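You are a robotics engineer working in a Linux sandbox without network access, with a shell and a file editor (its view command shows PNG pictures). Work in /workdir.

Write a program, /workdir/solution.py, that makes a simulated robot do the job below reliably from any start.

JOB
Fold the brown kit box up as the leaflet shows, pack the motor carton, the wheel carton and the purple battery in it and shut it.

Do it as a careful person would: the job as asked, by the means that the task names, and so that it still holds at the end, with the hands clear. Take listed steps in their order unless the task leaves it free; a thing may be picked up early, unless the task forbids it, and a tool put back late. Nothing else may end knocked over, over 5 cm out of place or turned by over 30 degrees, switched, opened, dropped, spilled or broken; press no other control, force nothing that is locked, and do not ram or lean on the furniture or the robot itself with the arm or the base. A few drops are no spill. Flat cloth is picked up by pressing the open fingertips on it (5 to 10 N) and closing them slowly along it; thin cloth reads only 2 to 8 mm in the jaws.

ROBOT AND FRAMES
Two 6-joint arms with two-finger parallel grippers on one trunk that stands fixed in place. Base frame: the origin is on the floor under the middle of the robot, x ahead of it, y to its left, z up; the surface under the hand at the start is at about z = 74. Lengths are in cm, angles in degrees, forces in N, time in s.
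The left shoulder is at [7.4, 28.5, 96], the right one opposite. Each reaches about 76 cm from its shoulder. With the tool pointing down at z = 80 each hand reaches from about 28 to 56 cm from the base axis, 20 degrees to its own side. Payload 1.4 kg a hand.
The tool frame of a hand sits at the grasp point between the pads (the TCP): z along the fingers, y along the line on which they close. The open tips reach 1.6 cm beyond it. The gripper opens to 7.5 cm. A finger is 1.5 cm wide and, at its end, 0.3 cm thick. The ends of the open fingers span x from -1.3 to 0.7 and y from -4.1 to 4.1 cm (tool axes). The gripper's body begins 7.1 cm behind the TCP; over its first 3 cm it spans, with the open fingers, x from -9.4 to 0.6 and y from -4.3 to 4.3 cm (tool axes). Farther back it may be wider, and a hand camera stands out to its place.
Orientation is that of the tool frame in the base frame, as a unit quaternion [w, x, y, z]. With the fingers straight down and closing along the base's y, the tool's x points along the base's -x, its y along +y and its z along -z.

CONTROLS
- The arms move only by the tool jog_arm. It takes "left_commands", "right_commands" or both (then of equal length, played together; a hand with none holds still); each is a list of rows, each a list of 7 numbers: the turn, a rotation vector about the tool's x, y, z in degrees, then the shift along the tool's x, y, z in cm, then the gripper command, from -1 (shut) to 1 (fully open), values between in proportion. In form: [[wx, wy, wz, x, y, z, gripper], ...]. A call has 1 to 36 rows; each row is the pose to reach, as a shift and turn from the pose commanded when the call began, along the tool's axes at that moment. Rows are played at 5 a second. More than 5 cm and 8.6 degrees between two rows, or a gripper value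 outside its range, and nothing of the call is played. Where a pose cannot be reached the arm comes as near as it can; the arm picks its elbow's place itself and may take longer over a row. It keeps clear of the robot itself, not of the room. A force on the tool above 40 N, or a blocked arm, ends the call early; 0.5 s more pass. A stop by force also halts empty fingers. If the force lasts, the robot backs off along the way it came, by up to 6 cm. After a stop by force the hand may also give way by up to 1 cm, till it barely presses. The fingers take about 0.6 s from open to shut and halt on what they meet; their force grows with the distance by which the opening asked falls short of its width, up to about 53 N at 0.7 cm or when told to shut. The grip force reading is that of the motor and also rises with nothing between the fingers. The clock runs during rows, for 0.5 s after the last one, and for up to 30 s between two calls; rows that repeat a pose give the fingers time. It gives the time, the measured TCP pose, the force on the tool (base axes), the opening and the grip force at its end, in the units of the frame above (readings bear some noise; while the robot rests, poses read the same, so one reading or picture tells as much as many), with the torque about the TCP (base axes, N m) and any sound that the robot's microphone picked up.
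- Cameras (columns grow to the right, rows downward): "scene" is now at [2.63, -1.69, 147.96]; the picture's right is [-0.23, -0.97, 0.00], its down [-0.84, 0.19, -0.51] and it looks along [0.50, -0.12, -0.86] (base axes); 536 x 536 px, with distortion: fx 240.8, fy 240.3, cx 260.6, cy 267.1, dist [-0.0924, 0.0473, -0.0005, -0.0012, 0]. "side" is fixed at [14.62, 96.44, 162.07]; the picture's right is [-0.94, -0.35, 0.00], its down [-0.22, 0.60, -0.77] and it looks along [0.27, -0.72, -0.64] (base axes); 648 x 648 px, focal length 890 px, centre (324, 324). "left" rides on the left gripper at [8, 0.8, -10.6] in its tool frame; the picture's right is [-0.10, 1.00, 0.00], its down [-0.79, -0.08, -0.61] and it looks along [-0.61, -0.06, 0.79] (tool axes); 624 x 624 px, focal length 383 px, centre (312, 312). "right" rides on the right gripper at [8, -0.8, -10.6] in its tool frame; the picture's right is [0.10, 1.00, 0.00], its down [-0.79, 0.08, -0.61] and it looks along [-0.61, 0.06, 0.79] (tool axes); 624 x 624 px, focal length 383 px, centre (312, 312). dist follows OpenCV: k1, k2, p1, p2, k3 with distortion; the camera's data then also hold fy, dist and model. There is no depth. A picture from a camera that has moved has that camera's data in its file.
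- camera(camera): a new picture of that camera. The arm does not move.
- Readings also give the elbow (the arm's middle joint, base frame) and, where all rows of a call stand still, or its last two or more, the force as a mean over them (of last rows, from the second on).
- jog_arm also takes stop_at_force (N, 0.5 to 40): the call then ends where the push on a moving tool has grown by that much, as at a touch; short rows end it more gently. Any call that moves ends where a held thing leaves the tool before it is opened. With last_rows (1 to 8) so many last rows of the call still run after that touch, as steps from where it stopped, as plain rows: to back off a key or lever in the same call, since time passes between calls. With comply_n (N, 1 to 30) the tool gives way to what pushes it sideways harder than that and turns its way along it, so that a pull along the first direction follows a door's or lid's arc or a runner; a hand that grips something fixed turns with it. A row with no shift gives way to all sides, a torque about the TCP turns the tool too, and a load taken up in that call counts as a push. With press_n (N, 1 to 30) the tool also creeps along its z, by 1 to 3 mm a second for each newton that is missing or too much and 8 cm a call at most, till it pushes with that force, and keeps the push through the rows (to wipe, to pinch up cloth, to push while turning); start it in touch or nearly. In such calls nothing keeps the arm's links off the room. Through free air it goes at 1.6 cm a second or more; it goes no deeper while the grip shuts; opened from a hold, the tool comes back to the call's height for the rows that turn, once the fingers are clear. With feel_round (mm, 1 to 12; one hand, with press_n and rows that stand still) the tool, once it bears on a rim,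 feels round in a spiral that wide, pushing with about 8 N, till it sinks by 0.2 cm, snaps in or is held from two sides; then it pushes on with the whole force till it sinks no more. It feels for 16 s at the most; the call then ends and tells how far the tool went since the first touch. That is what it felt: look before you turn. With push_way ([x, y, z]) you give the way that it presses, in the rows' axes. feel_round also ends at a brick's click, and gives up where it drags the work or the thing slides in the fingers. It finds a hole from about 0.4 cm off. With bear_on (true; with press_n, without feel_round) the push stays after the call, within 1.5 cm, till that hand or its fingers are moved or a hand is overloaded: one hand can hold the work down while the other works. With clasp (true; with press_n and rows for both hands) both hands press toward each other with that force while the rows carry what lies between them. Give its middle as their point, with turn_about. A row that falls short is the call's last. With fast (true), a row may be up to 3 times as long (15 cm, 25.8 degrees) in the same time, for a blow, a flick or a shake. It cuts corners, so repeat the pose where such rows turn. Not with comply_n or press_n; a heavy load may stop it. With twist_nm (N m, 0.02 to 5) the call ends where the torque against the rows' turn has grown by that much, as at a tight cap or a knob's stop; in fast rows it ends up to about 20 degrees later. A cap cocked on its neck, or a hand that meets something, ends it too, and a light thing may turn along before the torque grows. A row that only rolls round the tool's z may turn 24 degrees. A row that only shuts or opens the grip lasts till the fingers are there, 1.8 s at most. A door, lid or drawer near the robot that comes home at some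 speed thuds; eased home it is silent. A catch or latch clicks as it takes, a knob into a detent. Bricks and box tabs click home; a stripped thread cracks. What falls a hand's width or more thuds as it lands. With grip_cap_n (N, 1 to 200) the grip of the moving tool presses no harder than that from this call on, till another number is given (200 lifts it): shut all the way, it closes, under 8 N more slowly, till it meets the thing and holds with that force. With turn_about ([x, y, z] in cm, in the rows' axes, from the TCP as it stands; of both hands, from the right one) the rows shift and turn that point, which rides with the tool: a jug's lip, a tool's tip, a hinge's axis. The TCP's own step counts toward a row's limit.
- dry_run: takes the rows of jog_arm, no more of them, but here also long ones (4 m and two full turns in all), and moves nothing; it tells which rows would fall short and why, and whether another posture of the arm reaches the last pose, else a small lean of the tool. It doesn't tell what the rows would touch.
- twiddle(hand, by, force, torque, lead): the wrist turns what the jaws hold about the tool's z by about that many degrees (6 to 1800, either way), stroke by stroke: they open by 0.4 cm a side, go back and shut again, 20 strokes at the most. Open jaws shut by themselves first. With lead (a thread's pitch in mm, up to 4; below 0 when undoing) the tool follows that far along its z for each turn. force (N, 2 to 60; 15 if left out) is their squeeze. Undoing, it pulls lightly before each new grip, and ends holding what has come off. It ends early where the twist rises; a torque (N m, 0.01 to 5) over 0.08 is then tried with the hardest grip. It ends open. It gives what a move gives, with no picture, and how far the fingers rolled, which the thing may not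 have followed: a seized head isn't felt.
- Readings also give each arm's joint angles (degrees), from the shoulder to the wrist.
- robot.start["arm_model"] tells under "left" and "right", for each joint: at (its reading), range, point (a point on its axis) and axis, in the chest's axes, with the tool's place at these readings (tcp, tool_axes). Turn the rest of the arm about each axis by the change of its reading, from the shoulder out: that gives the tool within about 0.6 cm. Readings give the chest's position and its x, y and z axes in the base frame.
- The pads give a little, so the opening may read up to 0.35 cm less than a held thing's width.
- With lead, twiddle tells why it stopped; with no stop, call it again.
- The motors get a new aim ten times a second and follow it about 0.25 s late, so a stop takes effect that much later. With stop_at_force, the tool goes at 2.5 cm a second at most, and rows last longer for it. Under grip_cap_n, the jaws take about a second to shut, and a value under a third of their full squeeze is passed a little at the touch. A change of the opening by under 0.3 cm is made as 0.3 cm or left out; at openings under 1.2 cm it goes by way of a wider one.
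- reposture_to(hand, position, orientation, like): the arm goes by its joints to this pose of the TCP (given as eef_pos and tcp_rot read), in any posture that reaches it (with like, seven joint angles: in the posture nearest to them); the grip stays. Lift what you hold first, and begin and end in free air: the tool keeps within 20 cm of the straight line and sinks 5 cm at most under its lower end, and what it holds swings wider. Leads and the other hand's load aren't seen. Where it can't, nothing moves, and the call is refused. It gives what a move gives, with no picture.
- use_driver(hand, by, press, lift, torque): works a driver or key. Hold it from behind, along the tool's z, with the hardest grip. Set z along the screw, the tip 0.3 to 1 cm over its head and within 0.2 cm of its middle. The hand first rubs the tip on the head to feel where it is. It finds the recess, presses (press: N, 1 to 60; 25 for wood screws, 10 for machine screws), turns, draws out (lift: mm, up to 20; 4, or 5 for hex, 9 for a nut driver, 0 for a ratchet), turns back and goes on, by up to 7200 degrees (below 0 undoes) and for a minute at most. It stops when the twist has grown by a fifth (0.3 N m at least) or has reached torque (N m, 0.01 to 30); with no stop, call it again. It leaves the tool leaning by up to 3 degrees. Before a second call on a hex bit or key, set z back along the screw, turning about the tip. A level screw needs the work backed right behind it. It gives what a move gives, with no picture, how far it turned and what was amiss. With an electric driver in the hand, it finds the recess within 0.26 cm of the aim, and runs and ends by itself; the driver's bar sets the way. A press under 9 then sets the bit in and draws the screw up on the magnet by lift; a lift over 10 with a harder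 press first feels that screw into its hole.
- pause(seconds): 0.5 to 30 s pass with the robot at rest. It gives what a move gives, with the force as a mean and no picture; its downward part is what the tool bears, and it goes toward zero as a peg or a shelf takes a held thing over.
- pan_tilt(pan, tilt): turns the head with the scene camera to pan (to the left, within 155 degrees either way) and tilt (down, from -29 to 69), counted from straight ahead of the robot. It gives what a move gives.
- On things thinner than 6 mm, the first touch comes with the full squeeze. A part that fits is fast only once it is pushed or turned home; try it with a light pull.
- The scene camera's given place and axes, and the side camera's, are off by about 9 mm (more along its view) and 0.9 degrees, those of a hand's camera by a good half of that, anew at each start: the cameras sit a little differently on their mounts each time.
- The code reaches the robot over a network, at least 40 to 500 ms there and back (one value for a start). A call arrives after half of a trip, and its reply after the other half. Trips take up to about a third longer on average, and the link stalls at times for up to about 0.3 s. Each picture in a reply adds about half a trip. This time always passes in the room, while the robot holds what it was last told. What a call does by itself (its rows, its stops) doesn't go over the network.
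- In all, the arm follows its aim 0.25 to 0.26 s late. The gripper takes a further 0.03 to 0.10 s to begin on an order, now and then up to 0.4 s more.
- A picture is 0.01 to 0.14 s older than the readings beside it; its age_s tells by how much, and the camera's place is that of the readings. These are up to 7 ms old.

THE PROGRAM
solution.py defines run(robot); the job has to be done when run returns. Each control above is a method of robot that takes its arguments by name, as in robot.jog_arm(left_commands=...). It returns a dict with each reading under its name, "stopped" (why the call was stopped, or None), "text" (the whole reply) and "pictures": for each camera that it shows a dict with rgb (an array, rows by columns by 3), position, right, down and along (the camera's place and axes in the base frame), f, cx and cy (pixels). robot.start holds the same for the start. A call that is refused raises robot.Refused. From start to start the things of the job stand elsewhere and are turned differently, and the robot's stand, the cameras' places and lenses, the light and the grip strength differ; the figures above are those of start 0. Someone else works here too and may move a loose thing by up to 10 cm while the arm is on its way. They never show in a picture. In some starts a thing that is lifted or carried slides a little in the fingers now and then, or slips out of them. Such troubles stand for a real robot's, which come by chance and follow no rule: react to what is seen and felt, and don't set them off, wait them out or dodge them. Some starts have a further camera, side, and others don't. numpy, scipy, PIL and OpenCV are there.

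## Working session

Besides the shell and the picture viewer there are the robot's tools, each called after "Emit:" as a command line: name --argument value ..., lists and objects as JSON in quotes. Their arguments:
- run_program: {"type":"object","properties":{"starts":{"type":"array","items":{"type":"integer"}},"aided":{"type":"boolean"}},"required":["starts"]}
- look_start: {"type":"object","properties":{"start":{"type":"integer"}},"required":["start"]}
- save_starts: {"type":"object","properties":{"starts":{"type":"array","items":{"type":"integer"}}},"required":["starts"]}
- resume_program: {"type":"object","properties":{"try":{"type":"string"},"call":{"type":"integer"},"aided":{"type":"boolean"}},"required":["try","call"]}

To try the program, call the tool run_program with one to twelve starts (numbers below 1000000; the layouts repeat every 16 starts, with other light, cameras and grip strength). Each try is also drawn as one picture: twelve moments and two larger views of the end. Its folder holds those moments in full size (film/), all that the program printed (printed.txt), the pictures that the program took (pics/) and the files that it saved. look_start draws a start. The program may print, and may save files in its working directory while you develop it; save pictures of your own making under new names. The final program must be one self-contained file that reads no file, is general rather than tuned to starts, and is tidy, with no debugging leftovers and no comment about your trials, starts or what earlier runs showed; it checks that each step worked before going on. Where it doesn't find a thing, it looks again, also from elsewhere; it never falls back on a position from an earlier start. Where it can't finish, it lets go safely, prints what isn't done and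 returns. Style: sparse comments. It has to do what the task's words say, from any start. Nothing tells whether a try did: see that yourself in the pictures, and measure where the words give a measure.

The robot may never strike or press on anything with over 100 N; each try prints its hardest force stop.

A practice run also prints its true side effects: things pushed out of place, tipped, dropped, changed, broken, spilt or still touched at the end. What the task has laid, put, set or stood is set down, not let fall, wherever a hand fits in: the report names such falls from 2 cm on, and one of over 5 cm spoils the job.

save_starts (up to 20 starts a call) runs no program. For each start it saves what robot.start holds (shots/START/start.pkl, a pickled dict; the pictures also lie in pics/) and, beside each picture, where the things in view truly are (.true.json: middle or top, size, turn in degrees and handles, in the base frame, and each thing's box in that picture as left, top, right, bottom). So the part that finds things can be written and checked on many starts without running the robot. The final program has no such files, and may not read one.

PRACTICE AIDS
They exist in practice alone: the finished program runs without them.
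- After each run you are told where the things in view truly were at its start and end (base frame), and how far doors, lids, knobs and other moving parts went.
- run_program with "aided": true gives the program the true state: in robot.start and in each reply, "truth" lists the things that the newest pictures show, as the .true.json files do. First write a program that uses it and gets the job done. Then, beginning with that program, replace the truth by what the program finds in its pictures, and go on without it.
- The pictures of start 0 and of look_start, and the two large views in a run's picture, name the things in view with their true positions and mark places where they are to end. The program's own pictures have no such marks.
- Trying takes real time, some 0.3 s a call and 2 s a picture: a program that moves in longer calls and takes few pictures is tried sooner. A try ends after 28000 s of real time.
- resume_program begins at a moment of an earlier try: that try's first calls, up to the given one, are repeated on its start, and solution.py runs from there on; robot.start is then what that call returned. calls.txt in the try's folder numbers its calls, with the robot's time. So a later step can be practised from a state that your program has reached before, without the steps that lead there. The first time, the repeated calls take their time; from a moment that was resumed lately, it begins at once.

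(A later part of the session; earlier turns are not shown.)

```bash
cd /workdir && cat dev/sight.py dev/look.py
```

```text
PARKED = {'left': Aim((27, 42, 98), DOWN, OPEN), 'right': Aim((27, -32, 98), DOWN, OPEN)}


class Box:
    """Where the box is believed to stand, and how far each panel is folded."""
    def __init__(s, *place):
        s.angles, s.tries, s.shoves = {n: 0.0 for n in NAMES[1:]}, collections.Counter(), 0
        s.move(*place)

    def move(s, x, y, yaw, tilt=0.0):
        """The tilt is about the front wall's foot."""
        s.place, s.tilt, s.R = V(x, y, yaw), tilt, rot(Z, yaw) @ rot(X, tilt)
        s.o = V(x, y, TABLE) + (s.R - rot(Z, yaw)) @ V(0, 8.8, 0)

    def moved(s, *place):
        other = Box(*place)
        other.angles, other.tries, other.shoves = dict(s.angles), s.tries, s.shoves
        return other

    def way_to(s, goal):
        here = V(*s.place, s.tilt)
        return [s.moved(*(here + (V(*goal, 0)[:4] - here) * t)) for t in np.linspace(0, 1, 6)[1:]]

    def folded(s, angles):
        other = s.moved(*s.place, s.tilt)
        other.angles.update(angles)
        return other

    def outline(s):
        return placed(s.angles)[2] @ s.R.T + s.o

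    def at(s, *uvw):
        return s.o + s.R @ np.ravel(uvw)

    def local(s, p):
        return (p - s.o) @ s.R

    def aim(s, p, R, gap=0.0, F=(0, 0, 0), at=TIP):
        return Aim(s.at(p), s.R @ R, gap, s.R @ F, at)


def off(box, goal, reach, turn):
    d = box.place - goal[:3]
    return np.hypot(*d[:2]) > reach or abs((d[2] + 180) % 360 - 180) > turn


def fit_blank(view, guesses, spread, sigmas):
    """The camera's pose over the flat blank: score, pose, and the information on shifts and turns about a point ahead of it."""
    best = None
    ahead = view.R[:, 2] * 15
    for x, y, yaw in guesses:
        B = rot(Z, yaw)
        pivot, arm, R = B.T @ (view.p + ahead - (x, y, TABLE)), -B.T @ ahead, B.T @ view.R
        state = lambda d: ([(pivot + d[:3] + turned(d[3:]) @ arm, turned(d[3:]) @ R)], {})
        d, info, _, (score,) = refine([view], state, np.zeros(6), spread, sigmas)
        if best is None or score.sum() > best[0].sum():
            best = score, state(d)[0][0], info
    return best if len(best[0]) > 50 and best[0].mean() > 0.85 else None


def find_blank(body):
    """The flat blank as the scene camera places it, the view, and that camera's pose in the blank's frame."""
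    for pan, tilt in ((None, None), (10, 55), (-10, 62), (25, 62)):
        if pan is not None:
            body.call('pan_tilt', pan=pan, tilt=tilt)
        view = body.view('scene')
        guesses = search(view, V(42, 8, TABLE), 26, np.arange(-180, 180, 2), 3)
        fit = fit_blank(view, guesses, V(3, 3, 1, 0.7, 0.7, 3), (2, 1.5, 1, 1))
        if fit:
            p, R = fit[1]
            yaw = rotvec(view.R @ R.T)[2]
            aside = rot(Z, yaw) @ (p - R[:, 2] * p[2] / R[2, 2])
            return Box(*(view.ground(view.K[:2, 2], TABLE) - aside)[:2], yaw), view, fit[1]
    raise Trouble('the flat box was not found')


def fingertips(arm, views):
    """The ends of the open fingers in the picture and on the tool. The hand is dark in every view, and is masked from now on."""
    red = np.max([cv2.GaussianBlur(v.rgb[..., 0].astype(np.float32), (0, 0), 0.5) for v in views], 0)
    arm.blind = cv2.dilate((red < 0.58 * np.median(red[:len(red) // 3])).astype(np.uint8), np.ones((11, 11))) > 0
    ends, found = np.array([(0.5, s * (OPEN / 2 + 0.15), 1.55) for s in (-1, 1)]), []
    for corner in views[0].project(ends, views[0].eye).astype(int) - 40:
        w = cv2.resize(red[corner[1]:corner[1] + 90, corner[0]:corner[0] + 80], None, fx=4, fy=4, interpolation=cv2.INTER_CUBIC)
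        dark = w < (np.percentile(w[200:], 5) + np.median(w[:200])) / 2
        labels = cv2.connectedComponents(cv2.morphologyEx(dark.astype(np.uint8), cv2.MORPH_OPEN, np.ones((9, 9))))[1]
        ys, xs = np.nonzero(labels == np.bincount(labels[-1], minlength=2)[1:].argmax() + 1)
        if not len(ys):
            raise Trouble('a fingertip does not show in its camera')
        found.append(corner + V(xs[ys < ys.min() + 16].mean() + 0.5, ys.min()) / 4 - 0.5)
    return np.array(found), ends


def survey_poses(arm, box, count):
    """Poses over the blank that differ widely in their joints, the first looking straight down."""
    poses = []
    for v, out, across, roll in itertools.product((-6, 8), (0.1, 0.5, 0.9), (-0.5, 0, 0.5), (-90, -45, 0, 45, 90)):
        target = box.at(0, v, 0)
        radial = unit(target - (6, 30 * SIDE[arm.name], TABLE))
        R = tool(radial * out + np.cross(Z, radial) * across - Z, rot(Z, roll) @ -radial)
        aim = Aim(target - R[:, 2] * 11 / math.sqrt(-R[2, 2]) - R[:, 0] * 2, R, OPEN)
        parts = aim.p + np.array([(8, 0, -12), (-9, 0, -12), (0, 0, -20)]) @ R.T
        if arm.free(aim, 12) and parts[:, 0].min() > 24 and parts[:, 2].min() > TABLE + 10:
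            poses.append((aim, arm.joints(aim), (R @ V(-0.3, 0, 0.95))[2]))
    if len(poses) < count:
        raise Trouble(f'the box is out of the {arm.name} hand\'s reach')
    chosen = [min(poses, key=lambda p: p[2])]
    while len(chosen) < count:
        chosen.append(max(poses, key=lambda p: min(np.linalg.norm((p[1] - c[1]) * (2, 2, 2, 1, 1, 0.6)) for c in chosen)))
    return [c[0] for c in chosen]


def adjust(body, box, rough, sightings, tips):
    """Fits the joints' errors, the cameras' mounts and the blank's place to all that was seen."""
    def misses(x):
        B, out = rot(Z, x[2]), [(x[:3] - rough) / (1.5, 1.5, 0.9)]
        for h, errors in zip(HANDS, x[3:].reshape(2, 12)):
            out.append(errors / np.repeat([3.5, 0.5, 0.5], [6, 3, 3]))
            for view, (p, R), weight in sightings[h]:
                P, C = view.arm.camera(view.q, view.eye, errors[:6], errors[6:])
                P, C = B.T @ (P - (*x[:2], TABLE)), B.T @ C
                out.append(weight @ np.r_[P + 15 * C[:, 2] - p - 15 * R[:, 2], rotvec(C @ R.T)])
            if h in tips:
                view, pixels, ends = tips[h]
                out.append((view.project(ends, (view.eye[0] + errors[6:9], turned(errors[9:]) @ view.eye[1])) - pixels).ravel())
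        return np.concatenate(out)
    x = np.concatenate([box.place] + [np.r_[a.offset, a.mount] for a in body.arm.values()])
    x = least_squares(misses, x, loss='soft_l1', f_scale=2.0, x_scale='jac', max_nfev=30).x
    box.move(*x[:3])
    for arm, errors in zip(body.arm.values(), x[3:].reshape(2, 12)):
        arm.offset, arm.mount = errors[:6], errors[6:]
        arm.aim = Aim(*fk(arm.name, arm.sent - arm.way * arm.slack + arm.sag + arm.offset), arm.aim.gap, at=np.zeros(3)).on(TIP)
    return misses(x)


def calibrate(body, box):
    rough, sightings, tips = box.place, {h: [] for h in HANDS}, {}
    for h, arm in body.arm.items():
        views = []
        for aim in survey_poses(arm, box, 10):
            body.swing(**{h: aim})
            view = body.view(h)
            views.append(view)
            fit = fit_blank(view, [box.place], V(1, 1, 1, 2, 2, 2), (6, 4, 3, 2, 1.5, 1)) if sightings[h] else None
            fit = fit or fit_blank(view, search(view, box.o, 7, box.place[2] + np.arange(-12, 13, 1.5), 4), V(3, 3, 3, 6, 6, 3), (10, 8, 6, 4, 3, 2, 1.5, 1, 1))
            if fit:
                noise = np.linalg.inv(fit[2] + 1e-3 * np.eye(6)) + np.diag(np.repeat([0.12, 0.3], 3) ** 2)
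                sightings[h].append((view, fit[1], np.linalg.cholesky(np.linalg.inv(noise)).T))
                if len(sightings[h]) >= 6:
                    tips[h] = (view, *fingertips(arm, views))
                m = adjust(body, box, rough, sightings, tips)
                print(h, len(fit[0]), round(fit[0].mean(), 2), 'rms', np.sqrt((m ** 2).mean()).round(2), arm.offset.round(1), arm.mount.round(2), box.place.round(2))  #DEV
            else: print(h, 'missed')  #DEV
            if h in tips:
                break
        else:
            raise Trouble(f'the {h} camera did not make out the flat box')
        body.swing(**{h: PARKED[h]})


class Table:
    """The x of the table's near edge and of the leaflet's foot, the y of its right end, and the places that other things cover."""
    ys = np.arange(-62, 66, 0.5)

    def __init__(s, view, box):
        P = np.stack(np.broadcast_arrays(*np.meshgrid(np.arange(12, 80, 0.5), s.ys), TABLE), -1)
        red, blue = (view.sample(view.rgb[..., k].astype(np.float32), view.project(P)) + 8 for k in (0, 2))
        warm = 1 - blue / red
        usual = lambda a: np.median(a[(abs(P[..., 0] - box.o[0]) < 8) & (warm > 0.25)])
        wood = (warm > 0.7 * usual(warm)) & (red > 0.4 * usual(red))
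        uncovered = (abs(box.local(P)[..., :2] - (0, 7.4)) > (15.5, 28)).any(-1) & (P[..., 1] > -42)
        rise = np.maximum(cv2.filter2D(red - blue, -1, V(-1, -1, 0, 1, 1)[None]), 0) * uncovered
        lines = itertools.product(np.arange(12, 56, 0.5), np.arange(-0.16, 0.161, 0.01))
        column, _ = max(lines, key=lambda l: rise[np.arange(len(s.ys)), np.round(l[0] + l[1] * (s.ys - 12)).astype(int)].sum())
        s.edge = max(P[0, 0, 0] + column / 2, STAND[0] + 6)
        bare = ((warm > 0.85 * usual(warm)) & wood & (P[..., 0] > s.edge)).sum(1) > 12
        s.end = s.ys[s.ys < -38][~bare[s.ys < -38]].max(initial=-62)
        beside = (P[..., 0] > s.edge + 1) & (abs(P[..., 1] - 5) < 41) & (abs(box.local(P)[..., :2] - (0, 7.4)) > (12, 25)).any(-1)
        solid = lambda mask: cv2.morphologyEx((mask & beside).astype(np.uint8), cv2.MORPH_OPEN, np.ones((3, 3))) > 0
        white = solid((warm < 0.7 * usual(warm)) & (blue > 1.3 * usual(blue)) & (P[..., 0] > 44))
        s.things = P[solid(warm < 0.1) | white][:, :2]
        labels = cv2.connectedComponents(white.astype(np.uint8))[1]
        leaflet = labels == np.bincount(labels[white], minlength=2)[1:].argmax() + 1
        s.foot = cv2.erode(np.where(leaflet, P[..., 0], 200).min(1), np.ones((17, 1))).ravel()

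    def clearance(s, points):
        """How far the points keep from a wall at the table's end and from the leaflet, which leans back and is 27 cm high."""
        x, y, z = (points - TABLE * Z).T
        return np.minimum(np.maximum((np.interp(y, s.ys, s.foot) - x) * 0.88 + z * 0.47, z - 27), y - s.end + 3)

    def gap(s, place, low, high):
        """How far the things keep from a rectangle in the frame of a box at that place; below zero if they reach into it."""
        q = (s.things - place[:2]) @ rot(Z, place[2])[:2, :2]
        return np.maximum(low - q, q - high).max(1).min(initial=9)

    def spot(s, box, x, y, near, low, high):
        """The place closest to (x, y) that lies `near` behind the edge and has the rectangle free; None if the box stands about as well."""
        def cost(p, spare=0.0):
            short = np.maximum(V(s.edge + near - p[0], -s.gap(p, low, high)) + spare, 0)
            return ((p[0] - x) / 3) ** 2 + ((p[1] - y) / 3.5) ** 2 + (((p[2] + 180) % 360 - 180) / 5) ** 2 + (short * (short + 1.5)).sum()
        best = min((V(a, b, 0) for a in np.arange(32, 46.1, 0.5) for b in np.arange(4, 19.1, 0.5)), key=lambda p: cost(p, 0.6))
        return best if cost(box.place) > cost(best) + 1.5 + 1.5 * box.shoves ** 2 else None


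def survey(body):
    """Finds the blank and draws it to where it will be folded; there it serves to calibrate the arms and the cameras."""
    for h in HANDS:
        body.settle(h, PARKED[h])
    for _ in range(12):
        box, view, _ = find_blank(body)
        body.use(Table(view, box))
        before, goal = box.place, tray_place(body, box)
        print('scene', before, goal)  #DEV
        try:
            if goal is not None and off(box, goal, 3, 9):
                drag(body, box, goal)
            else:
                calibrate(body, box)
                again, view, (p, R) = find_blank(body)
                if not off(again, before, 0.8, 1.5):
                    body.head = view.p, view.R = box.at(p), box.R @ R
                    body.use(Table(view, box))
                    return box
        except Trouble as why:
            print(f'survey: {why}')
            body.recover()
        body.swing(**PARKED)
    raise Trouble('the flat box could not be brought into reach and measured')


WAYS = 12


def line_maps(view):
    """Per direction, the log odds that an edge of the model belongs at each pixel: a tolerant map and a sharp one."""
    stroke, tolerances = (2.9, (6, 3)) if view.arm else (1.8, (2, 1))
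    g = cv2.GaussianBlur(view.grey, (0, 0), 0.9)
    gx, gy, xx, xy, yy = (cv2.Sobel(g, -1, *d, ksize=3) for d in ((1, 0), (0, 1), (2, 0), (1, 1), (0, 2)))
    free, maps = view.free.astype(np.float32), []
    blur = lambda a, sigma: cv2.blur(cv2.blur(a, (int(1.2 * sigma) * 2 + 1,) * 2), (int(1.2 * sigma) * 2 + 1,) * 2)
    cover = {sigma: blur(free, sigma) + 1e-3 for sigma in (16, *tolerances)}
    mean = lambda a, sigma: blur(a * free, sigma) / cover[sigma]
    u, v = np.mgrid[-5:6, -5:6][::-1]
    for way in np.arange(WAYS) * np.pi / WAYS:
        c, s = math.cos(way), math.sin(way)
        kernel = np.exp(-0.5 * ((u * c + v * s) / stroke) ** 2 - 0.5 * ((v * c - u * s) / 0.4) ** 2).astype(np.float32)
        kernel *= kernel > 0.1
        along = lambda a: cv2.filter2D(cv2.filter2D(a, -1, kernel), -1, kernel) / kernel.sum() ** 2
        strength = cv2.magnitude(along(c * gy - s * gx) / 2, np.maximum(along(s * s * xx - 2 * s * c * xy + c * c * yy), 0) * 1.5)
        strength = np.maximum(strength - 0.35 * abs(along(c * gx + s * gy)), 0) / 0.05
        odds = 1 - 1 / (1 + strength * strength * strength)
        usual = mean(odds, 16) + 0.08
        maps.append([np.log(0.45 + mean(odds, t) / usual) * free for t in tolerances])
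    return np.array(maps).swapaxes(0, 1)


def lookup(view, maps, ends):
    """What the maps give for pieces of edge, from their two ends in the camera's frame."""
    a, b = (q[..., :2] / np.maximum(q[..., 2:], 1) * view.K.diagonal()[:2].astype(q.dtype) for q in ends)
    d, at = b - a, ((a + b) / 2 + view.K[:2, 2] + 0.5).astype(int)
    way = np.round(np.arctan2(d[..., 1], d[..., 0]) * (WAYS / np.pi)).astype(int) % WAYS
    within = ((at >= 0) & (at < maps.shape[:0:-1])).all(-1)
    at *= within[..., None]
    return maps[way, at[..., 1], at[..., 0]] * within * np.minimum(np.hypot(d[..., 0], d[..., 1]) / 11, 1)


def pieces(angles):
    """The panels' frames, and the middle and half length of each piece of edge."""
    F, middles, halves = frames(angles), [], []
    shape = np.broadcast_shapes(*map(np.shape, angles.values()))
    for k, (R, t) in enumerate(F.values()):
        R = np.broadcast_to(R, shape + (3, 3)).swapaxes(-1, -2)
        middles.append(SITE_AT[SITE_PANEL == k] @ R + t[..., None, :])
        halves.append(SITE_HALF[SITE_PANEL == k] @ R)
    return F, np.concatenate(middles, -2), np.concatenate(halves, -2)


def rate(views, poses, angles, level):
    """How well the views show the box with these angles, which may be arrays of guesses."""
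    F, P, half = pieces(angles)
    fit = sum((lookup(v, v.maps[level], [(P + s * half - p) @ R for s in (-1, 1)]) * ~hidden(F, p, P)).sum(-1) for v, (p, R) in zip(views, poses))
    return fit + 20 * np.minimum(P[..., 2].min(-1) + 0.5, 0)


def sweep(views, box, reach, step, turns, level, count=1):
    """The likeliest places of the box around its present one."""
    F, P, half = pieces(box.angles)
    axis = np.arange(-reach, reach + 0.01, step)
    shifts = np.array(list(itertools.product(axis, axis, [0])))
    fits = np.zeros((len(turns), len(shifts)))
    for view in views:
        shown = np.flatnonzero(~hidden(F, box.local(view.p), P))[::1 + (len(shifts) > 200)]
        for fit, turn in zip(fits, turns):
            b = box.moved(*(box.place + (0, 0, turn)), box.tilt)
            ends = [((P[shown] + s * half[shown]) @ b.R.T + b.o - view.p) @ view.R for s in (-1, 1)]
            fit += lookup(view, view.maps[level], [q.astype(np.float32) + (shifts @ view.R).astype(np.float32)[:, None] for q in ends]).sum(1)
    places = (box.place + shifts + np.reshape(turns, (-1, 1, 1)) * Z).reshape(-1, 3)
    fits, best = fits.ravel(), []
    for _ in range(count):
        best.append(places[fits.argmax()])
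        fits[(abs(places - best[-1]) < (2.5, 2.5, 7)).all(1)] = -np.inf
    return best


RANGES = {'side': (0, 126), 'ear': (-56, 126), 'front wall': (0, 91), 'wall top': (0, 91), 'inner wall': (0, 101),
          'back wall': (-8, 91), 'lid': (-20, 97), 'flap': (-56, 121), 'wing': (-8, 121)}
RANGES = {n: next(r for k, r in RANGES.items() if n.endswith(k)) for n in NAMES[1:]}


def seen_from(views, box):
    return [(box.local(v.p), box.R.T @ v.R) for v in views]


def surprise(expected, angles):
    """The cost of angles that lie far from all that are expected."""
    values, weight = expected
    return weight * np.log1p((np.abs(np.subtract.outer(angles, values)).min(-1) / 7) ** 2)


def bend(views, box, expected, level):
    """Tries each crease over its whole range, and chained ones in pairs; an angle that is not expected has to show clearly."""
    poses = seen_from(views, box)
    pairs = [p for p in (('back wall', 'lid'), ('front wall', 'wall top'), ('wall top', 'inner wall')) if set(p) <= set(expected) and not level]
    for names in pairs + [(n,) for n in expected]:
        axes = [np.arange(*RANGES[n], 6 if len(names) == 2 else 4 - level) for n in names]
        if len(names) == 2:
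            axes = [a[surprise(expected[n], a) < 5.6] for a, n in zip(axes, names)]
        guesses = dict(zip(names, (g.ravel() for g in np.meshgrid(*(np.r_[a, box.angles[n]] for a, n in zip(axes, names))))))
        fit = rate(views, poses, {**box.angles, **guesses}, level) - sum(surprise(expected[n], a) for n, a in guesses.items())
        box.angles.update({n: a[fit.argmax()] for n, a in guesses.items()})


def polish(views, box, loose, sigmas):
    """Fits place and angles to the edges, allowing for small errors in the cameras' poses. Returns the scores and those poses."""
    n = 3 + len(loose)

    def state(x):
        b = box.moved(*x[:3], box.tilt)
        return ([(p + d[:3], R @ turned(d[3:])) for (p, R), d in zip(seen_from(views, b), x[n:].reshape(-1, 6))],
                {**box.angles, **dict(zip(loose, x[3:]))})
    x = np.r_[box.place, [box.angles[k] for k in loose], np.zeros(6 * len(views))]
    spread = np.concatenate([(1, 1, 3), [3] * len(loose), *[np.repeat((0.15 if v.arm else 0.3, 0.3), 3) for v in views]])
    x, info, _, scores = refine(views, state, x, spread, sigmas)
    box.move(*x[:3], box.tilt)
    box.angles.update(zip(loose, x[3:]))
    return scores, state(x)[0]


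def perceive(views, box, expected, reach=12, turn=15):
    """The state of the box that fits the views best, searched for around the given one, and how well its edges show."""
    for v in views:
        v.maps = line_maps(v)
    found = []
    for place in sweep(views, box, reach, 1.0, np.arange(-turn, turn + 1, 3), 0, 2):
        b = box.moved(*place)
        b.move(*sweep(views, b, 1.5, 0.5, np.arange(-3, 3.1, 1.5), 0)[0])
        bend(views, b, expected, 0)
        b.move(*sweep(views, b, 0.75, 0.25, np.arange(-2, 2.1, 1), 1)[0])
        found.append((rate(views, seen_from(views, b), b.angles, 1) - sum(surprise(e, b.angles[n]) for n, e in expected.items()), len(found), b))
    b = max(found)[2]
    bend(views, b, expected, 1)
    scores, poses = polish(views, b, list(expected), (4, 3, 2, 1.5, 1))
    return b, np.concatenate(scores).mean()


def expectations(box, before, trouble):
    """For each crease that can move: its angles before and after the step, and how much it takes to believe another."""
    loose = [n for n in box.angles if ('lid' not in n if before['inner wall'] < 85 else n not in LOCKED)]
    return {n: ((before[n], box.angles[n]), 1.5 if before[n] != box.angles[n] else 2.5 if trouble else 4.5) for n in loose}


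def overlook(box, hand, x=-7):
    """A place above the box from which the hand's camera looks along it."""
    height = max(TABLE + 20, box.outline()[:, 2].max() + 7) if hand == 'left' else TABLE + 20
    y = box.place[1] + 17 * SIDE[hand] + 2 + 10 * (hand == 'left' and x > 0 and box.angles['inner wall'] > 85)
    return Aim((min(box.place[0] + x, 47 + 2 * SIDE[hand]), y, height), tool(V(0.1, 0, -1), V(x / 50, SIDE[hand], 0)), OPEN)


def take_views(body, box, stations):
    low = {h: arm.aim.eased() for h, arm in body.arm.items() if arm.aim.p[2] < TABLE + 9}
    if low:
        body.go(**{h: aim.shifted(0, 3 * SIDE[h], TABLE + 10 - aim.p[2]) for h, aim in low.items()})
    views = []
    for x in stations:
        body.swing(**{h: overlook(box, h, x) for h in HANDS})
        views += [body.view(camera) for camera in HANDS + ('scene',) * (not views)]
    return views


def look(body, box, before, trouble):
    """Brings the belief about the box up to date. Where it fits poorly or stands far off, the hands look again from elsewhere."""
    expected = expectations(box, before, trouble)
    for stations, reach, turn in ((5, -7), 12, 15), ((3, -4), 14, 36), ((7, -9), 24, 72):
        try:
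            views = take_views(body, box, stations)
        except Trouble as why:
            print(f'look: {why}')
            body.recover()
            continue
        found, quality = perceive(views, box, expected, reach, turn)
        note_look(body, box, found, quality, views)  #DEV
        near = not off(found, box.place, 5, 12)
        if quality > 0.7:
            box.move(*found.place)
            box.angles = found.angles
        if quality > (0.95 if reach < 13 else 0.7) and (near or reach > 20):
            return views
        expected = {n: ((*values, box.angles[n]), min(weight, 1.5)) for n, (values, weight) in expected.items()}
    raise Trouble('the box could not be made out')
```

```bash
cd /workdir && cat dev/body.py dev/debug.py
```

```text
TABLE = 74.0
OPEN = 7.5
TIP = V(0, 0, 1.6)
SLACK = V(0.26, 1.25, 0.76, 0.71, 0.70, 0.63)  # degrees that friction keeps each joint short of its command
STIFF = V(80, 80, 80, 10, 10, 10)  # N m per radian
BULK = V(1.8, 1.8, 1.8, 1.8, 3, 4.5, 3.5, 3.7, 4, 5, 3.5)
STAND = V(16, 89.3)  # front and top of the plate that the arms stand on
MAST = V(3, 5)  # half depth and half width of the post that bears the head
FLEX = 0.1  # share of a joint's give under load that its reading does not show


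class Trouble(Exception):
    pass


class Aim:
    """A true pose of the tool, given by the place p of its point `at`, with the opening and the force to exert there."""
    def __init__(s, p, R, gap=0.0, F=(0, 0, 0), at=TIP):
        s.p, s.R, s.gap, s.F, s.at = np.array(p, float), R, gap, np.array(F, float), np.array(at, float)

    @property
    def tcp(s):
        return s.p - s.R @ s.at

    def but(s, **changes):
        return Aim(**{**vars(s), **changes})

    def on(s, at):
        return s.but(p=s.tcp + s.R @ at, at=at)

    def shifted(s, *d):
        return s.but(p=s.p + np.ravel(d))

    def eased(s, shift=0.0):
        return s.but(p=s.p + shift, F=np.zeros(3))

    def about(s, point, axis, degrees):
        turn = rot(axis, degrees)
        return s.but(p=point + turn @ (s.p - point), R=turn @ s.R)

    def towards(s, other, t):
        mix = lambda a, b: a + (b - a) * t
        return Aim(mix(s.p, other.p), s.R @ turned(rotvec(s.R.T @ other.R) * t), mix(s.gap, other.gap), mix(s.F, other.F), mix(s.at, other.at))


class Arm:
    """One arm, with the measured errors of its joints and of its camera's mount."""
    def __init__(s, name, reading):
        s.name = name
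        s.offset, s.mount, s.blind, s.table = np.zeros(6), np.zeros(6), False, None
        s.slack, s.sag, s.lags = SLACK.copy(), np.zeros(6), []
        s.read(reading)
        s.rest()
        s.lens = s.eye(View(reading['pictures'][name]))[0]

    def read(s, reading):
        q = ik(s.name, np.array(reading[s.name + '_eef_pos'], float), quat_R(reading[s.name + '_tcp_rot']))
        s.q = np.delete(reading[s.name + '_joint angles'], 2) if q is None else q
        s.gap = reading[s.name + '_finger_gap']

    def rest(s):
        s.sent, s.way, s.unsure = s.q, np.zeros(6), True
        s.aim = Aim(*fk(s.name, s.q + s.offset), s.gap, at=np.zeros(3)).on(TIP)

    def strain(s):
        """Degrees by which the load keeps each joint from its command."""
        return s.sent + s.sag - s.q - s.way * s.slack

    def pose(s):
        return fk(s.name, s.q + s.offset - FLEX * s.strain())

    def place(s, at=None):
        p, R = s.pose()
        return p + R @ (s.aim.at if at is None else at)

    def joints(s, aim):
        q = ik(s.name, aim.tcp, aim.R)
        return None if q is None else q - s.offset

    def room(s, aim):
        """Degrees left to the nearest joint limit."""
        q = s.joints(aim)
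        return -99.0 if q is None else min((q - LIMITS[:, 0]).min(), (LIMITS[:, 1] - q).min())

    def margin(s, aim):
        """The room in the joints, or less if camera or wrist come near the robot itself, the leaflet or the wall."""
        room = s.room(aim)
        if room < 1:
            return room - 50
        balls = s.bulk(aim)
        gaps = np.minimum(*(np.linalg.norm(np.maximum(beyond, 0), axis=1) for beyond in (balls[:, ::2] - STAND, abs(balls[:, :2]) - MAST)))
        if s.table:
            gaps = np.minimum(gaps, s.table.clearance(balls))
        return min(room, 4 * (gaps - BULK).min())

    def free(s, aim, room=6):
        return s.margin(aim) > room

    def bulk(s, aim):
        """The middles of balls with the radii BULK that stand for fingers, camera, gripper, wrist and forearm."""
        p, axes, (_, elbow, bend, wrist, R) = fk(s.name, s.joints(aim), True)
        fingers = [(x, y * aim.gap, z) for x, z in ((-1.5, -3), (-6, -6)) for y in (-0.5, 0.5)]
        hand = p + np.array(fingers + [(8, 0, -11), (-4.4, 0, -9), (-4.4, 0, -13)]) @ axes.T
        return np.vstack([hand, wrist, wrist + 5.5 * R[:, 2], bend, 0.7 * bend + 0.3 * elbow])

    def reachable(s, aim, room=4):
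        """The aim, with the fingers tipped outward, upright or inward as far as the arm needs it."""
        axes = np.cross(aim.p - (6, 30 * SIDE[s.name], 0), Z), np.cross(Z, aim.R[:, 2]) + 1e-6, Y
        best = -50, aim
        for tip, axis in itertools.product(range(25), axes):
            tipped = aim.but(R=rot(axis, tip) @ aim.R)
            margin = s.margin(tipped)
            if margin > room:
                return tipped
            if margin - tip / 8 > best[0]:
                best = margin - tip / 8, tipped
        return best[1]

    def levers(s, q, at):
        J = jacobian(s.name, q + s.offset)
        return 0.573 * J[:3].T + np.cross(J[3:].T, fk(s.name, q + s.offset)[1] @ at / 100)

    def commands(s, aims):
        """Joint commands that reach the aims against friction and press with their force."""
        before, way, out = s.joints(s.aim), s.way, []
        for aim in (s.reachable(a, 1.5) for a in aims):
            if s.room(aim) < 1.0:
                raise Trouble(f'the {s.name} hand cannot reach {aim.p.round(1)}')
            q = s.joints(aim)
            way, before = np.clip(way + (q - before) / 0.15, -1, 1), q
            push = np.degrees(s.levers(q, aim.at) @ aim.F / STIFF) * (1 + FLEX) if aim.F.any() else 0
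            out.append((np.clip(q + way * s.slack - s.sag + push, LIMITS[:, 0] + 0.3, LIMITS[:, 1] - 0.3), way, aim))
        return out

    def learn(s):
        """Refits friction and sag from where the arm has come to rest in free air."""
        s.lags.append((s.way, s.q - s.sent + s.way * SLACK))
        way, lag = map(np.array, zip(*s.lags[-30:]))
        for j in range(6):
            A = np.c_[-way[:, j], np.ones(len(way))] * (abs(way[:, j, None]) > 0.9)
            more, s.sag[j] = np.linalg.solve(A.T @ A + np.diag([0.7, 1.5]), A.T @ lag[:, j])
            s.slack[j] = SLACK[j] + more

    def force(s):
        """The force exerted at the aim's point, from the joints' springs less their friction."""
        torque = STIFF * np.radians(s.strain())
        w = 1 / (STIFF * np.radians(s.slack))
        return np.linalg.lstsq(s.levers(s.q, s.aim.at) * w[:, None], torque * w, rcond=None)[0]

    def eye(s, view):
        """The pose of the view's camera on the tool, by the last readings."""
        p, R = fk(s.name, s.q)
        return R.T @ (view.p - p), R.T @ view.R

    def camera(s, q, eye, offset=None, mount=None):
        p, R = fk(s.name, q + (s.offset if offset is None else offset))
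        mount = s.mount if mount is None else mount
        return p + R @ (eye[0] + mount[:3]), R @ turned(mount[3:]) @ eye[1]


class Body:
    def __init__(s, robot):
        s.robot, s.head, s.table, s.clicks = robot, None, None, 0
        s.arm = {h: Arm(h, robot.start) for h in HANDS}

    def use(s, table):
        s.table = table
        for arm in s.arm.values():
            arm.table = table

    def call(s, control, **arguments):
        try:
            reply = getattr(s.robot, control)(**arguments)
        except s.robot.Refused as why:
            raise Trouble(f'{control} was refused: {why}')
        s.clicks += sum(line.count('click') for line in reply['text'].splitlines() if line.startswith('heard'))
        for arm in s.arm.values():
            if arm.name + '_eef_pos' in reply:
                arm.read(reply)
        return reply

    def settle(s, hand, aim):
        """Goes to the aim through free air, and so learns the commanded pose anew."""
        arm = s.arm[hand]
        before, goal = arm.q, arm.joints(aim)
        if goal is None:
            raise Trouble(f'the {hand} hand cannot reach {aim.p.round(1)}')
        p, R = fk(hand, goal)
        s.call('reposture_to', hand=hand, position=p.tolist(), orientation=R_quat(R))
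        arm.sent, arm.way, arm.unsure = goal, np.clip((goal - before) / SLACK, -1, 1), False
        arm.aim = Aim(*arm.pose(), arm.aim.gap, at=np.zeros(3)).on(TIP)

    def recover(s, hands=HANDS):
        """Draws the hands back from whatever they touch."""
        hands = [h for h in hands if s.arm[h].unsure or s.arm[h].aim.p[2] < TABLE + 19.5]
        rows = {h + '_commands': [[0, 0, 0, 0, 0, -back, min(s.arm[h].gap + 1.5, OPEN) / 3.75 - 1] for back in (0, 0, 2, 4, 6)] for h in hands}
        if rows:
            s.call('jog_arm', **rows, grip_cap_n=200)
        for h in hands:
            arm = s.arm[h]
            for shift in (0, 2, 5), (4, 4, 4), (2, 9, 8):
                arm.rest()
                with contextlib.suppress(Trouble):
                    s.settle(h, arm.reachable(arm.aim.shifted(V(1, SIDE[h], 1) * shift)))
                    break

    def go(s, step=2.0, turn=4.5, rows=1, hold=0, by_joints=False, **options):
        """Moves the named hands together through an aim or a list of aims each."""
        goals = {h: options.pop(h) for h in HANDS if h in options}
        goals = {h: [s.arm[h].aim, *map(s.arm[h].reachable, g if isinstance(g, list) else [g])] for h, g in goals.items()}
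        paths = {h: [] for h in goals}
        for k in range(max(map(len, goals.values())) - 1):
            legs = {h: (g[min(k, len(g) - 1)], g[min(k + 1, len(g) - 1)]) for h, g in goals.items()}
            n = max(max(np.linalg.norm(b.tcp - a.tcp) / step, np.linalg.norm(rotvec(a.R.T @ b.R)) / turn,
                        np.linalg.norm(b.F - a.F) / 2.5, rows) for a, b in legs.values())
            for h, (a, b) in legs.items():
                shares = np.linspace(0, 1, math.ceil(n) + 1)[1:]
                if by_joints:
                    q0, q1 = ik(h, a.tcp, a.R), ik(h, b.tcp, b.R)
                    if q1 is None:
                        raise Trouble(f'the {h} hand cannot reach {b.p.round(1)}')
                    paths[h] += [Aim(*fk(h, q0 + (q1 - q0) * t), b.gap, at=np.zeros(3)).on(b.at) for t in shares]
                else:
                    paths[h] += [a.towards(b, t) for t in shares]
        return s.play({h: p + p[-1:] * hold for h, p in paths.items()}, **options)

    def play(s, paths, **options):
        """Plays the aims row by row. Something sliding out of the fingers ends a call, and the rest is then played."""
        hands = list(paths)
        now, plan = [(s.arm[h].sent,) for h in hands], []
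        for k, row in enumerate(zip(*[s.arm[h].commands(paths[h]) for h in hands])):
            poses = [(fk(h, a[0]), fk(h, b[0])) for h, a, b in zip(hands, now, row)]
            n = math.ceil(max(max(np.linalg.norm(a[0] - b[0]) / 4.6, np.linalg.norm(rotvec(a[1].T @ b[1])) / 8.0, 1) for a, b in poses))
            plan += [(k, [(a[0] + (b[0] - a[0]) * (i + 1) / n, *b[1:]) for a, b in zip(now, row)]) for i in range(n)]
            now = row
        size = math.ceil(len(plan) / math.ceil(len(plan) / 36))
        for first in range(0, len(plan), size):
            numbers, part = zip(*plan[first:first + size])
            commands = {}
            for k, h in enumerate(hands):
                p0, R0 = fk(h, s.arm[h].sent)
                rows = [(*fk(h, row[k][0]), row[k][2].gap) for row in part]
                commands[h + '_commands'] = [[*rotvec(R0.T @ R).tolist(), *(R0.T @ (p - p0)).tolist(), float(np.clip(gap / 3.75 - 1, -1, 1))]
                                             for p, R, gap in rows]
            reply = s.call('jog_arm', **commands, **options)
            for h, last in zip(hands, part[-1]):
                s.arm[h].sent, s.arm[h].way, s.arm[h].aim = last
            if reply['stopped'] or 'out of reach' in reply['text']:
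                paths = {h: paths.get(h, [arm.aim] * len(paths[hands[0]])) for h, arm in s.arm.items()}
                for arm in s.arm.values():
                    arm.rest()
                row = re.search(r'row (\d+)', reply['stopped'] or '')
                if not row or 'left the tool' not in reply['stopped']:
                    raise Trouble(reply['stopped'] or 'a move fell short')
                done = numbers[min(int(row.group(1)), len(part)) - 1]
                return s.play({h: p[done + 1:] or p[-1:] for h, p in paths.items()}, **options)
        return reply

    def swing(s, **goals):
        s.go(step=3.0, turn=5.5, hold=2, by_joints=True, **goals)
        for h in goals:
            arm = s.arm[h]
            if arm.unsure or abs(arm.strain()).max() > 2:
                s.settle(h, arm.aim)
            else:
                arm.learn()

    def view(s, camera):
        """A picture from a camera that has come to rest."""
        arm = s.arm.get(camera)
        for _ in range(5):
            view = cardish(View(s.call('camera', camera=camera)['pictures'][camera]))
            if not arm or np.linalg.norm(arm.eye(view)[0] - arm.lens) < 0.4:
                break
            s.call('pause', seconds=3)
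        view.arm, view.blind = arm, np.array(arm.blind if arm else False)
        view.free *= ~view.blind
        if arm:
            view.q, view.eye = arm.q, arm.eye(view)
            view.p, view.R = arm.camera(view.q, view.eye)
        elif s.head:
            view.p, view.R = s.head
        return view


import builtins, pickle, time, base64, zlib, traceback
np.set_printoptions(suppress=True, linewidth=220, precision=2)
_out = open('out.txt', 'w')
def print(*a):
    builtins.print(*a, file=_out, flush=True)

class D:
    T, fresh, log, pics, calls, clock, last, cps = {}, [], [], [], 0, 0.0, None, {}

def _back():
    t = D.T['brown kit box']
    q = (V(*D.T['lid']['centre']) - t['centre']) @ rot(Z, t['yaw']) @ rot(X, t['tilt'])
    def miss(b):
        R, o = frames({'back wall': b, 'lid': D.T['lid']['now']})['lid']
        return np.linalg.norm((R @ V(0, 21.625, 0.15) + o - (0, 0, 0.15) - q)[1:])
    D.T['back wall'] = dict(D.T.get('back wall', {}), now=float(min(np.arange(-45, 100, 0.5), key=miss)))

def _note(r):
    for t in r.get('truth') or []:
        D.T[t['name'].replace('brown kit box ', '')] = t
    D.fresh = [t['name'].replace('brown kit box ', '') for t in r.get('truth') or []]
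    if 'brown kit box' in D.fresh:
        _sides()
        if 'lid' in D.fresh and 'back wall' not in D.fresh: _back(); D.fresh.append('back wall')
    if 'clock' in r: D.clock = r['clock']
    if 'left_eef_pos' in r: D.last = r

_call = Body.call
def _logged(s, control, **kw):
    r = _call(s, control, **kw)
    D.calls += 1
    _note(r)
    D.log.append((D.calls, control, {k: v for k, v in r.items() if k not in ('pictures', 'truth', 'text')}))
    if control == 'camera' and D.mock: D.pics.append({})
    elif control == 'camera':
        D.pics.append(dict(call=D.calls, cam=kw['camera'], pic=r['pictures'][kw['camera']], blind=getattr(s.arm.get(kw['camera']), 'blind', False)))
    else:
        for line in r['text'].split('\n'):
            k = line.split(':')[0]
            if not (k.startswith(('left_', 'right_', 'chest', 'head', 'clock')) or 'joints allow' in k or 'so far' in k):
                print('   !!', D.calls, line)
    return r
Body.call = _logged

def _sides():
    t = D.T['brown kit box']; R = rot(Z, t['yaw']) @ rot(X, t['tilt'] * (t['tilt'] > 1.5))
    for side, sg in (('left', -1), ('right', 1)):
        for e in (' front ear', ' back ear'):
            if side + ' side' not in D.fresh and side + e in D.fresh:
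                q, a = (V(*D.T[side + e]['pivot']) - t['centre']) @ R, V(*D.T[side + e]['axis']) @ R
                a = a * np.sign(a[0] * (q[0] - sg * 9.15) + a[2] * q[2])
                D.T[side + ' side'] = dict(now=math.degrees(math.atan2(a[2], sg * a[0]))); D.fresh.append(side + ' side')

def true_box(box):
    t = D.T['brown kit box']
    tilt = t['tilt'] if t['tilt'] > 1.5 else 0
    box.move(*(V(*t['centre']) + rot(Z, t['yaw']) @ V(0, 8.8 * (1 - cos(tilt)) + 0.15 * sin(tilt), 0))[:2], t['yaw'], tilt)
    for n in NAMES[1:]:
        if n in D.fresh and 'now' in D.T[n]: box.angles[n] = D.T[n]['now']

SHORT = {n: ''.join(w[0] for w in n.split()).upper() for n in NAMES}
SHORT.update({'lid': 'LID', 'lid flap': 'FLAP'})
def state(body, box, tag='', *hands):
    t = D.T.get('brown kit box')
    msg = f"[{D.calls} {D.clock:.0f}s] {tag}:"
    if t:
        d = box.local(V(*t['centre']) + (*D.gauge[:2], 0))
        msg += f" box {d[0]:.1f} {d[1]:.1f} {d[2]:.1f} y{(t['yaw'] + D.gauge[2] - box.place[2] + 180) % 360 - 180:.0f} t{t['tilt']:.0f} | " + ' '.join(f"{SHORT[n]} {D.T[n]['now']:.0f}" for n in NAMES if n in D.fresh and not (box.angles['inner wall'] > 85 and n in LOCKED and abs(D.T[n]['now'] - LOCKED[n]) < 4) and 'now' in D.T[n] and abs(D.T[n]['now']) > 2.5)
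    f = lambda v: ','.join(f'{x:.1f}' for x in v)
    for h in hands:
        a = body.arm[h]
        msg += f" | {h[0]} {f(box.local(a.place()))} e {f((a.place() - a.aim.p) @ box.R)} F {','.join(f'{x:.0f}' for x in a.force() @ box.R)} g {a.gap:.1f}/{D.last[h + '_gripper_force']:.0f}"
    print(msg)
    D.cps[D.calls] = snapshot(body, box)

def snapshot(body, box):
    arms = {h: dict(vars(a), aim=dict(vars(a.aim)), table=None, blind=np.packbits(a.blind)) for h, a in body.arm.items()}
    return pickle.dumps(dict(arms=arms, box=vars(box), calls=D.calls, T=D.T, gauge=D.gauge, clicks=body.clicks, head=body.head, table=D.table and vars(D.table), items=[vars(i) for i in D.items]))

def restore(robot):
    S = pickle.loads(zlib.decompress(base64.b64decode(SAVED)))
    body = Body.__new__(Body); body.robot = robot; body.arm = {}; body.head = S.get('head'); body.clicks = S.get('clicks', 0)
    for h, d in S['arms'].items():
        a = body.arm[h] = Arm.__new__(Arm); a.unsure = True; a.blind = False; a.table = None; a.lens = V(7.96, 0.78 * SIDE[h], -10.67); vars(a).update(d); a.aim = Aim(**d['aim'])
        if getattr(a.blind, 'dtype', 0) == np.uint8: a.blind = np.unpackbits(a.blind).reshape(624, 624) > 0 if len(a.blind) > 1 else False
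    box = Box(0, 0, 0); vars(box).update(S['box']); box.tries = collections.Counter(box.tries)
    D.calls, D.T, D.gauge = S['calls'], S['T'], S.get('gauge', np.zeros(3))
    D.table = Table.__new__(Table); vars(D.table).update(S.get('table') or dict(edge=23, things=np.zeros((0, 2))))
    if not hasattr(D.table, 'foot'): D.table.foot = np.full(len(Table.ys), D.table.things[D.table.things[:, 1] > 0, 0].min(initial=61))
    if len(D.table.foot) < len(Table.ys): D.table.foot = np.r_[D.table.foot, np.full(len(Table.ys) - len(D.table.foot), 200)]
    body.use(D.table)
    D.items = [Item(n) for n in ITEMS]
    for i, d in zip(D.items, S.get('items', ())): vars(i).update(d)
    if 'lid' in D.T: _back()
    if type(robot).__name__ == 'Mock': robot.resume(body, D.T)
    return body, box

def begin(robot):
    body = Body(robot)
    D.items = [Item(n) for n in ITEMS]
    if MOCK(body):
        for h in HANDS: body.settle(h, PARKED[h])
        box = Box(0, 0, 0); true_box(box); D.table = Table.__new__(Table); vars(D.table).update(robot.table)
        body.use(D.table)
    else:
        box = survey(body); D.table = body.table
        print('edge', D.table.edge, 'end', D.table.end, 'foot', D.table.foot[60::20], [a.offset.round(1) for a in body.arm.values()])
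    if D.T: t = D.T['brown kit box']; D.gauge = box.place - (*t['centre'][:2], t['yaw']); print('gauge', D.gauge)
    return body, box

def run(robot):
    _note(robot.start); D.mock = type(robot).__name__ == 'Mock'
    D.side = 'side' in robot.start.get('pictures', {}) or globals().get('HAS_SIDE')
    body = None
    try:
        body, box = restore(robot) if 'SAVED' in globals() else begin(robot)
        if type(robot).__name__ == 'Mock': robot.body, robot.box = body, box
        D.box = box
        exp(body, box)
    except Trouble as e:
        print('FAILED', e, [f'{f.name}:{f.lineno}' for f in traceback.extract_tb(e.__traceback__)][1:4])
        if body: state(body, box, 'at failure', *HANDS)
    finally:
        pickle.dump((D.log, D.pics, D.looks), open('log.pkl', 'wb'))
        pickle.dump(D.cps, open('cps.pkl', 'wb'))

MOCK = lambda body: type(body.robot).__name__ == 'Mock'
D.table, D.items, D.looks, D.step, D.gauge = None, [], [], '', np.zeros(3)

def begin_step(body, box, name, arguments, items):
    D.step = name
    box.tries[name] -= 1; D.cps[D.calls] = snapshot(body, box); box.tries[name] += 1
    print(f'## {D.calls} {name}', *[np.round(a, 1) for a in arguments if isinstance(a, (float, int, np.ndarray))])
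    return any(name.startswith(k) for k in P.get('stop', ()))

_view = Body.view
def _viewed(s, camera):
    v = _view(s, camera); v.seen = list(D.fresh); v.index = len(D.pics) - 1; D.pics[-1]['pose'] = v.p, v.R
    return v
Body.view = _viewed

def keep(box, kind, views):
    D.fresh = list({n for v in views for n in v.seen})
    D.looks.append(dict(kind=kind, step=D.step, call=D.calls, pics=[v.index for v in views], box=pickle.loads(pickle.dumps(vars(box))), items=[dict(vars(i)) for i in D.items],
                        truth={n: D.T[n] for n in D.fresh}, gauge=D.gauge))

def note_look(body, box, found, quality, views):
    keep(box, 'box', views); D.box = box
    t = found.moved(*found.place)
    if D.T: true_box(t); t.move(*(t.place + D.gauge))
    locked = found.angles['inner wall'] > 85 and t.angles['inner wall'] > 85
    show = lambda n, a, b: f"{SHORT[n]} {a:.0f}" + (f"(TRUE {b:.0f})" if abs(a - b) > 5.5 else '')
    print(f"[{D.calls} {D.clock:.0f}s] look q {quality:.2f} at {found.place.round(1)} moved {(found.place - box.place).round(1)}" + (f" ERR {(found.place - t.place).round(1)}" if off(found, t.place, 1.5, 2) else ''),
          ' '.join(show(n, a, t.angles[n]) for n, a in found.angles.items() if max(abs(a), abs(t.angles[n])) > 5.5 and not (locked and n in LOCKED)))

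def note_item(item, fill, x, size, views):
    if len(views) < 3: keep(D.box, item.name, views)
    t = D.T.get(item.name)
    if len(views) > 2 and not item.laid and (not fill or tuple(size) == ITEMS[item.name]): return
    print(f'     sight {item.name} {fill:.2f}', *([x[:2].round(1), round(20 * x[2]), size if tuple(size) != ITEMS[item.name] else ''] if fill else []), *(['err', (x[:2] - t['centre'][:2] - D.gauge[:2]).round(1), round((20 * x[2] - t['yaw'] - D.gauge[2] + 45) % 90 - 45), 'z', t['foot_top_z'], 't', t['tilt']] if t and fill else []))

_look, _sight = look, Item.sight
def look(body, box, before, trouble):
    if not MOCK(body): return _look(body, box, before, trouble)
    take_views(body, box, (5, -7))
def _sighted(s, views, table):
    if not D.mock: return _sight(s, views, table)
    if s.foot is None and views: t = D.T[s.name]; s.foot, s.yaw = V(*t['centre'][:2], 74.3), t['yaw']
    return 1 if s.foot is not None else 0
Item.sight = _sighted
```

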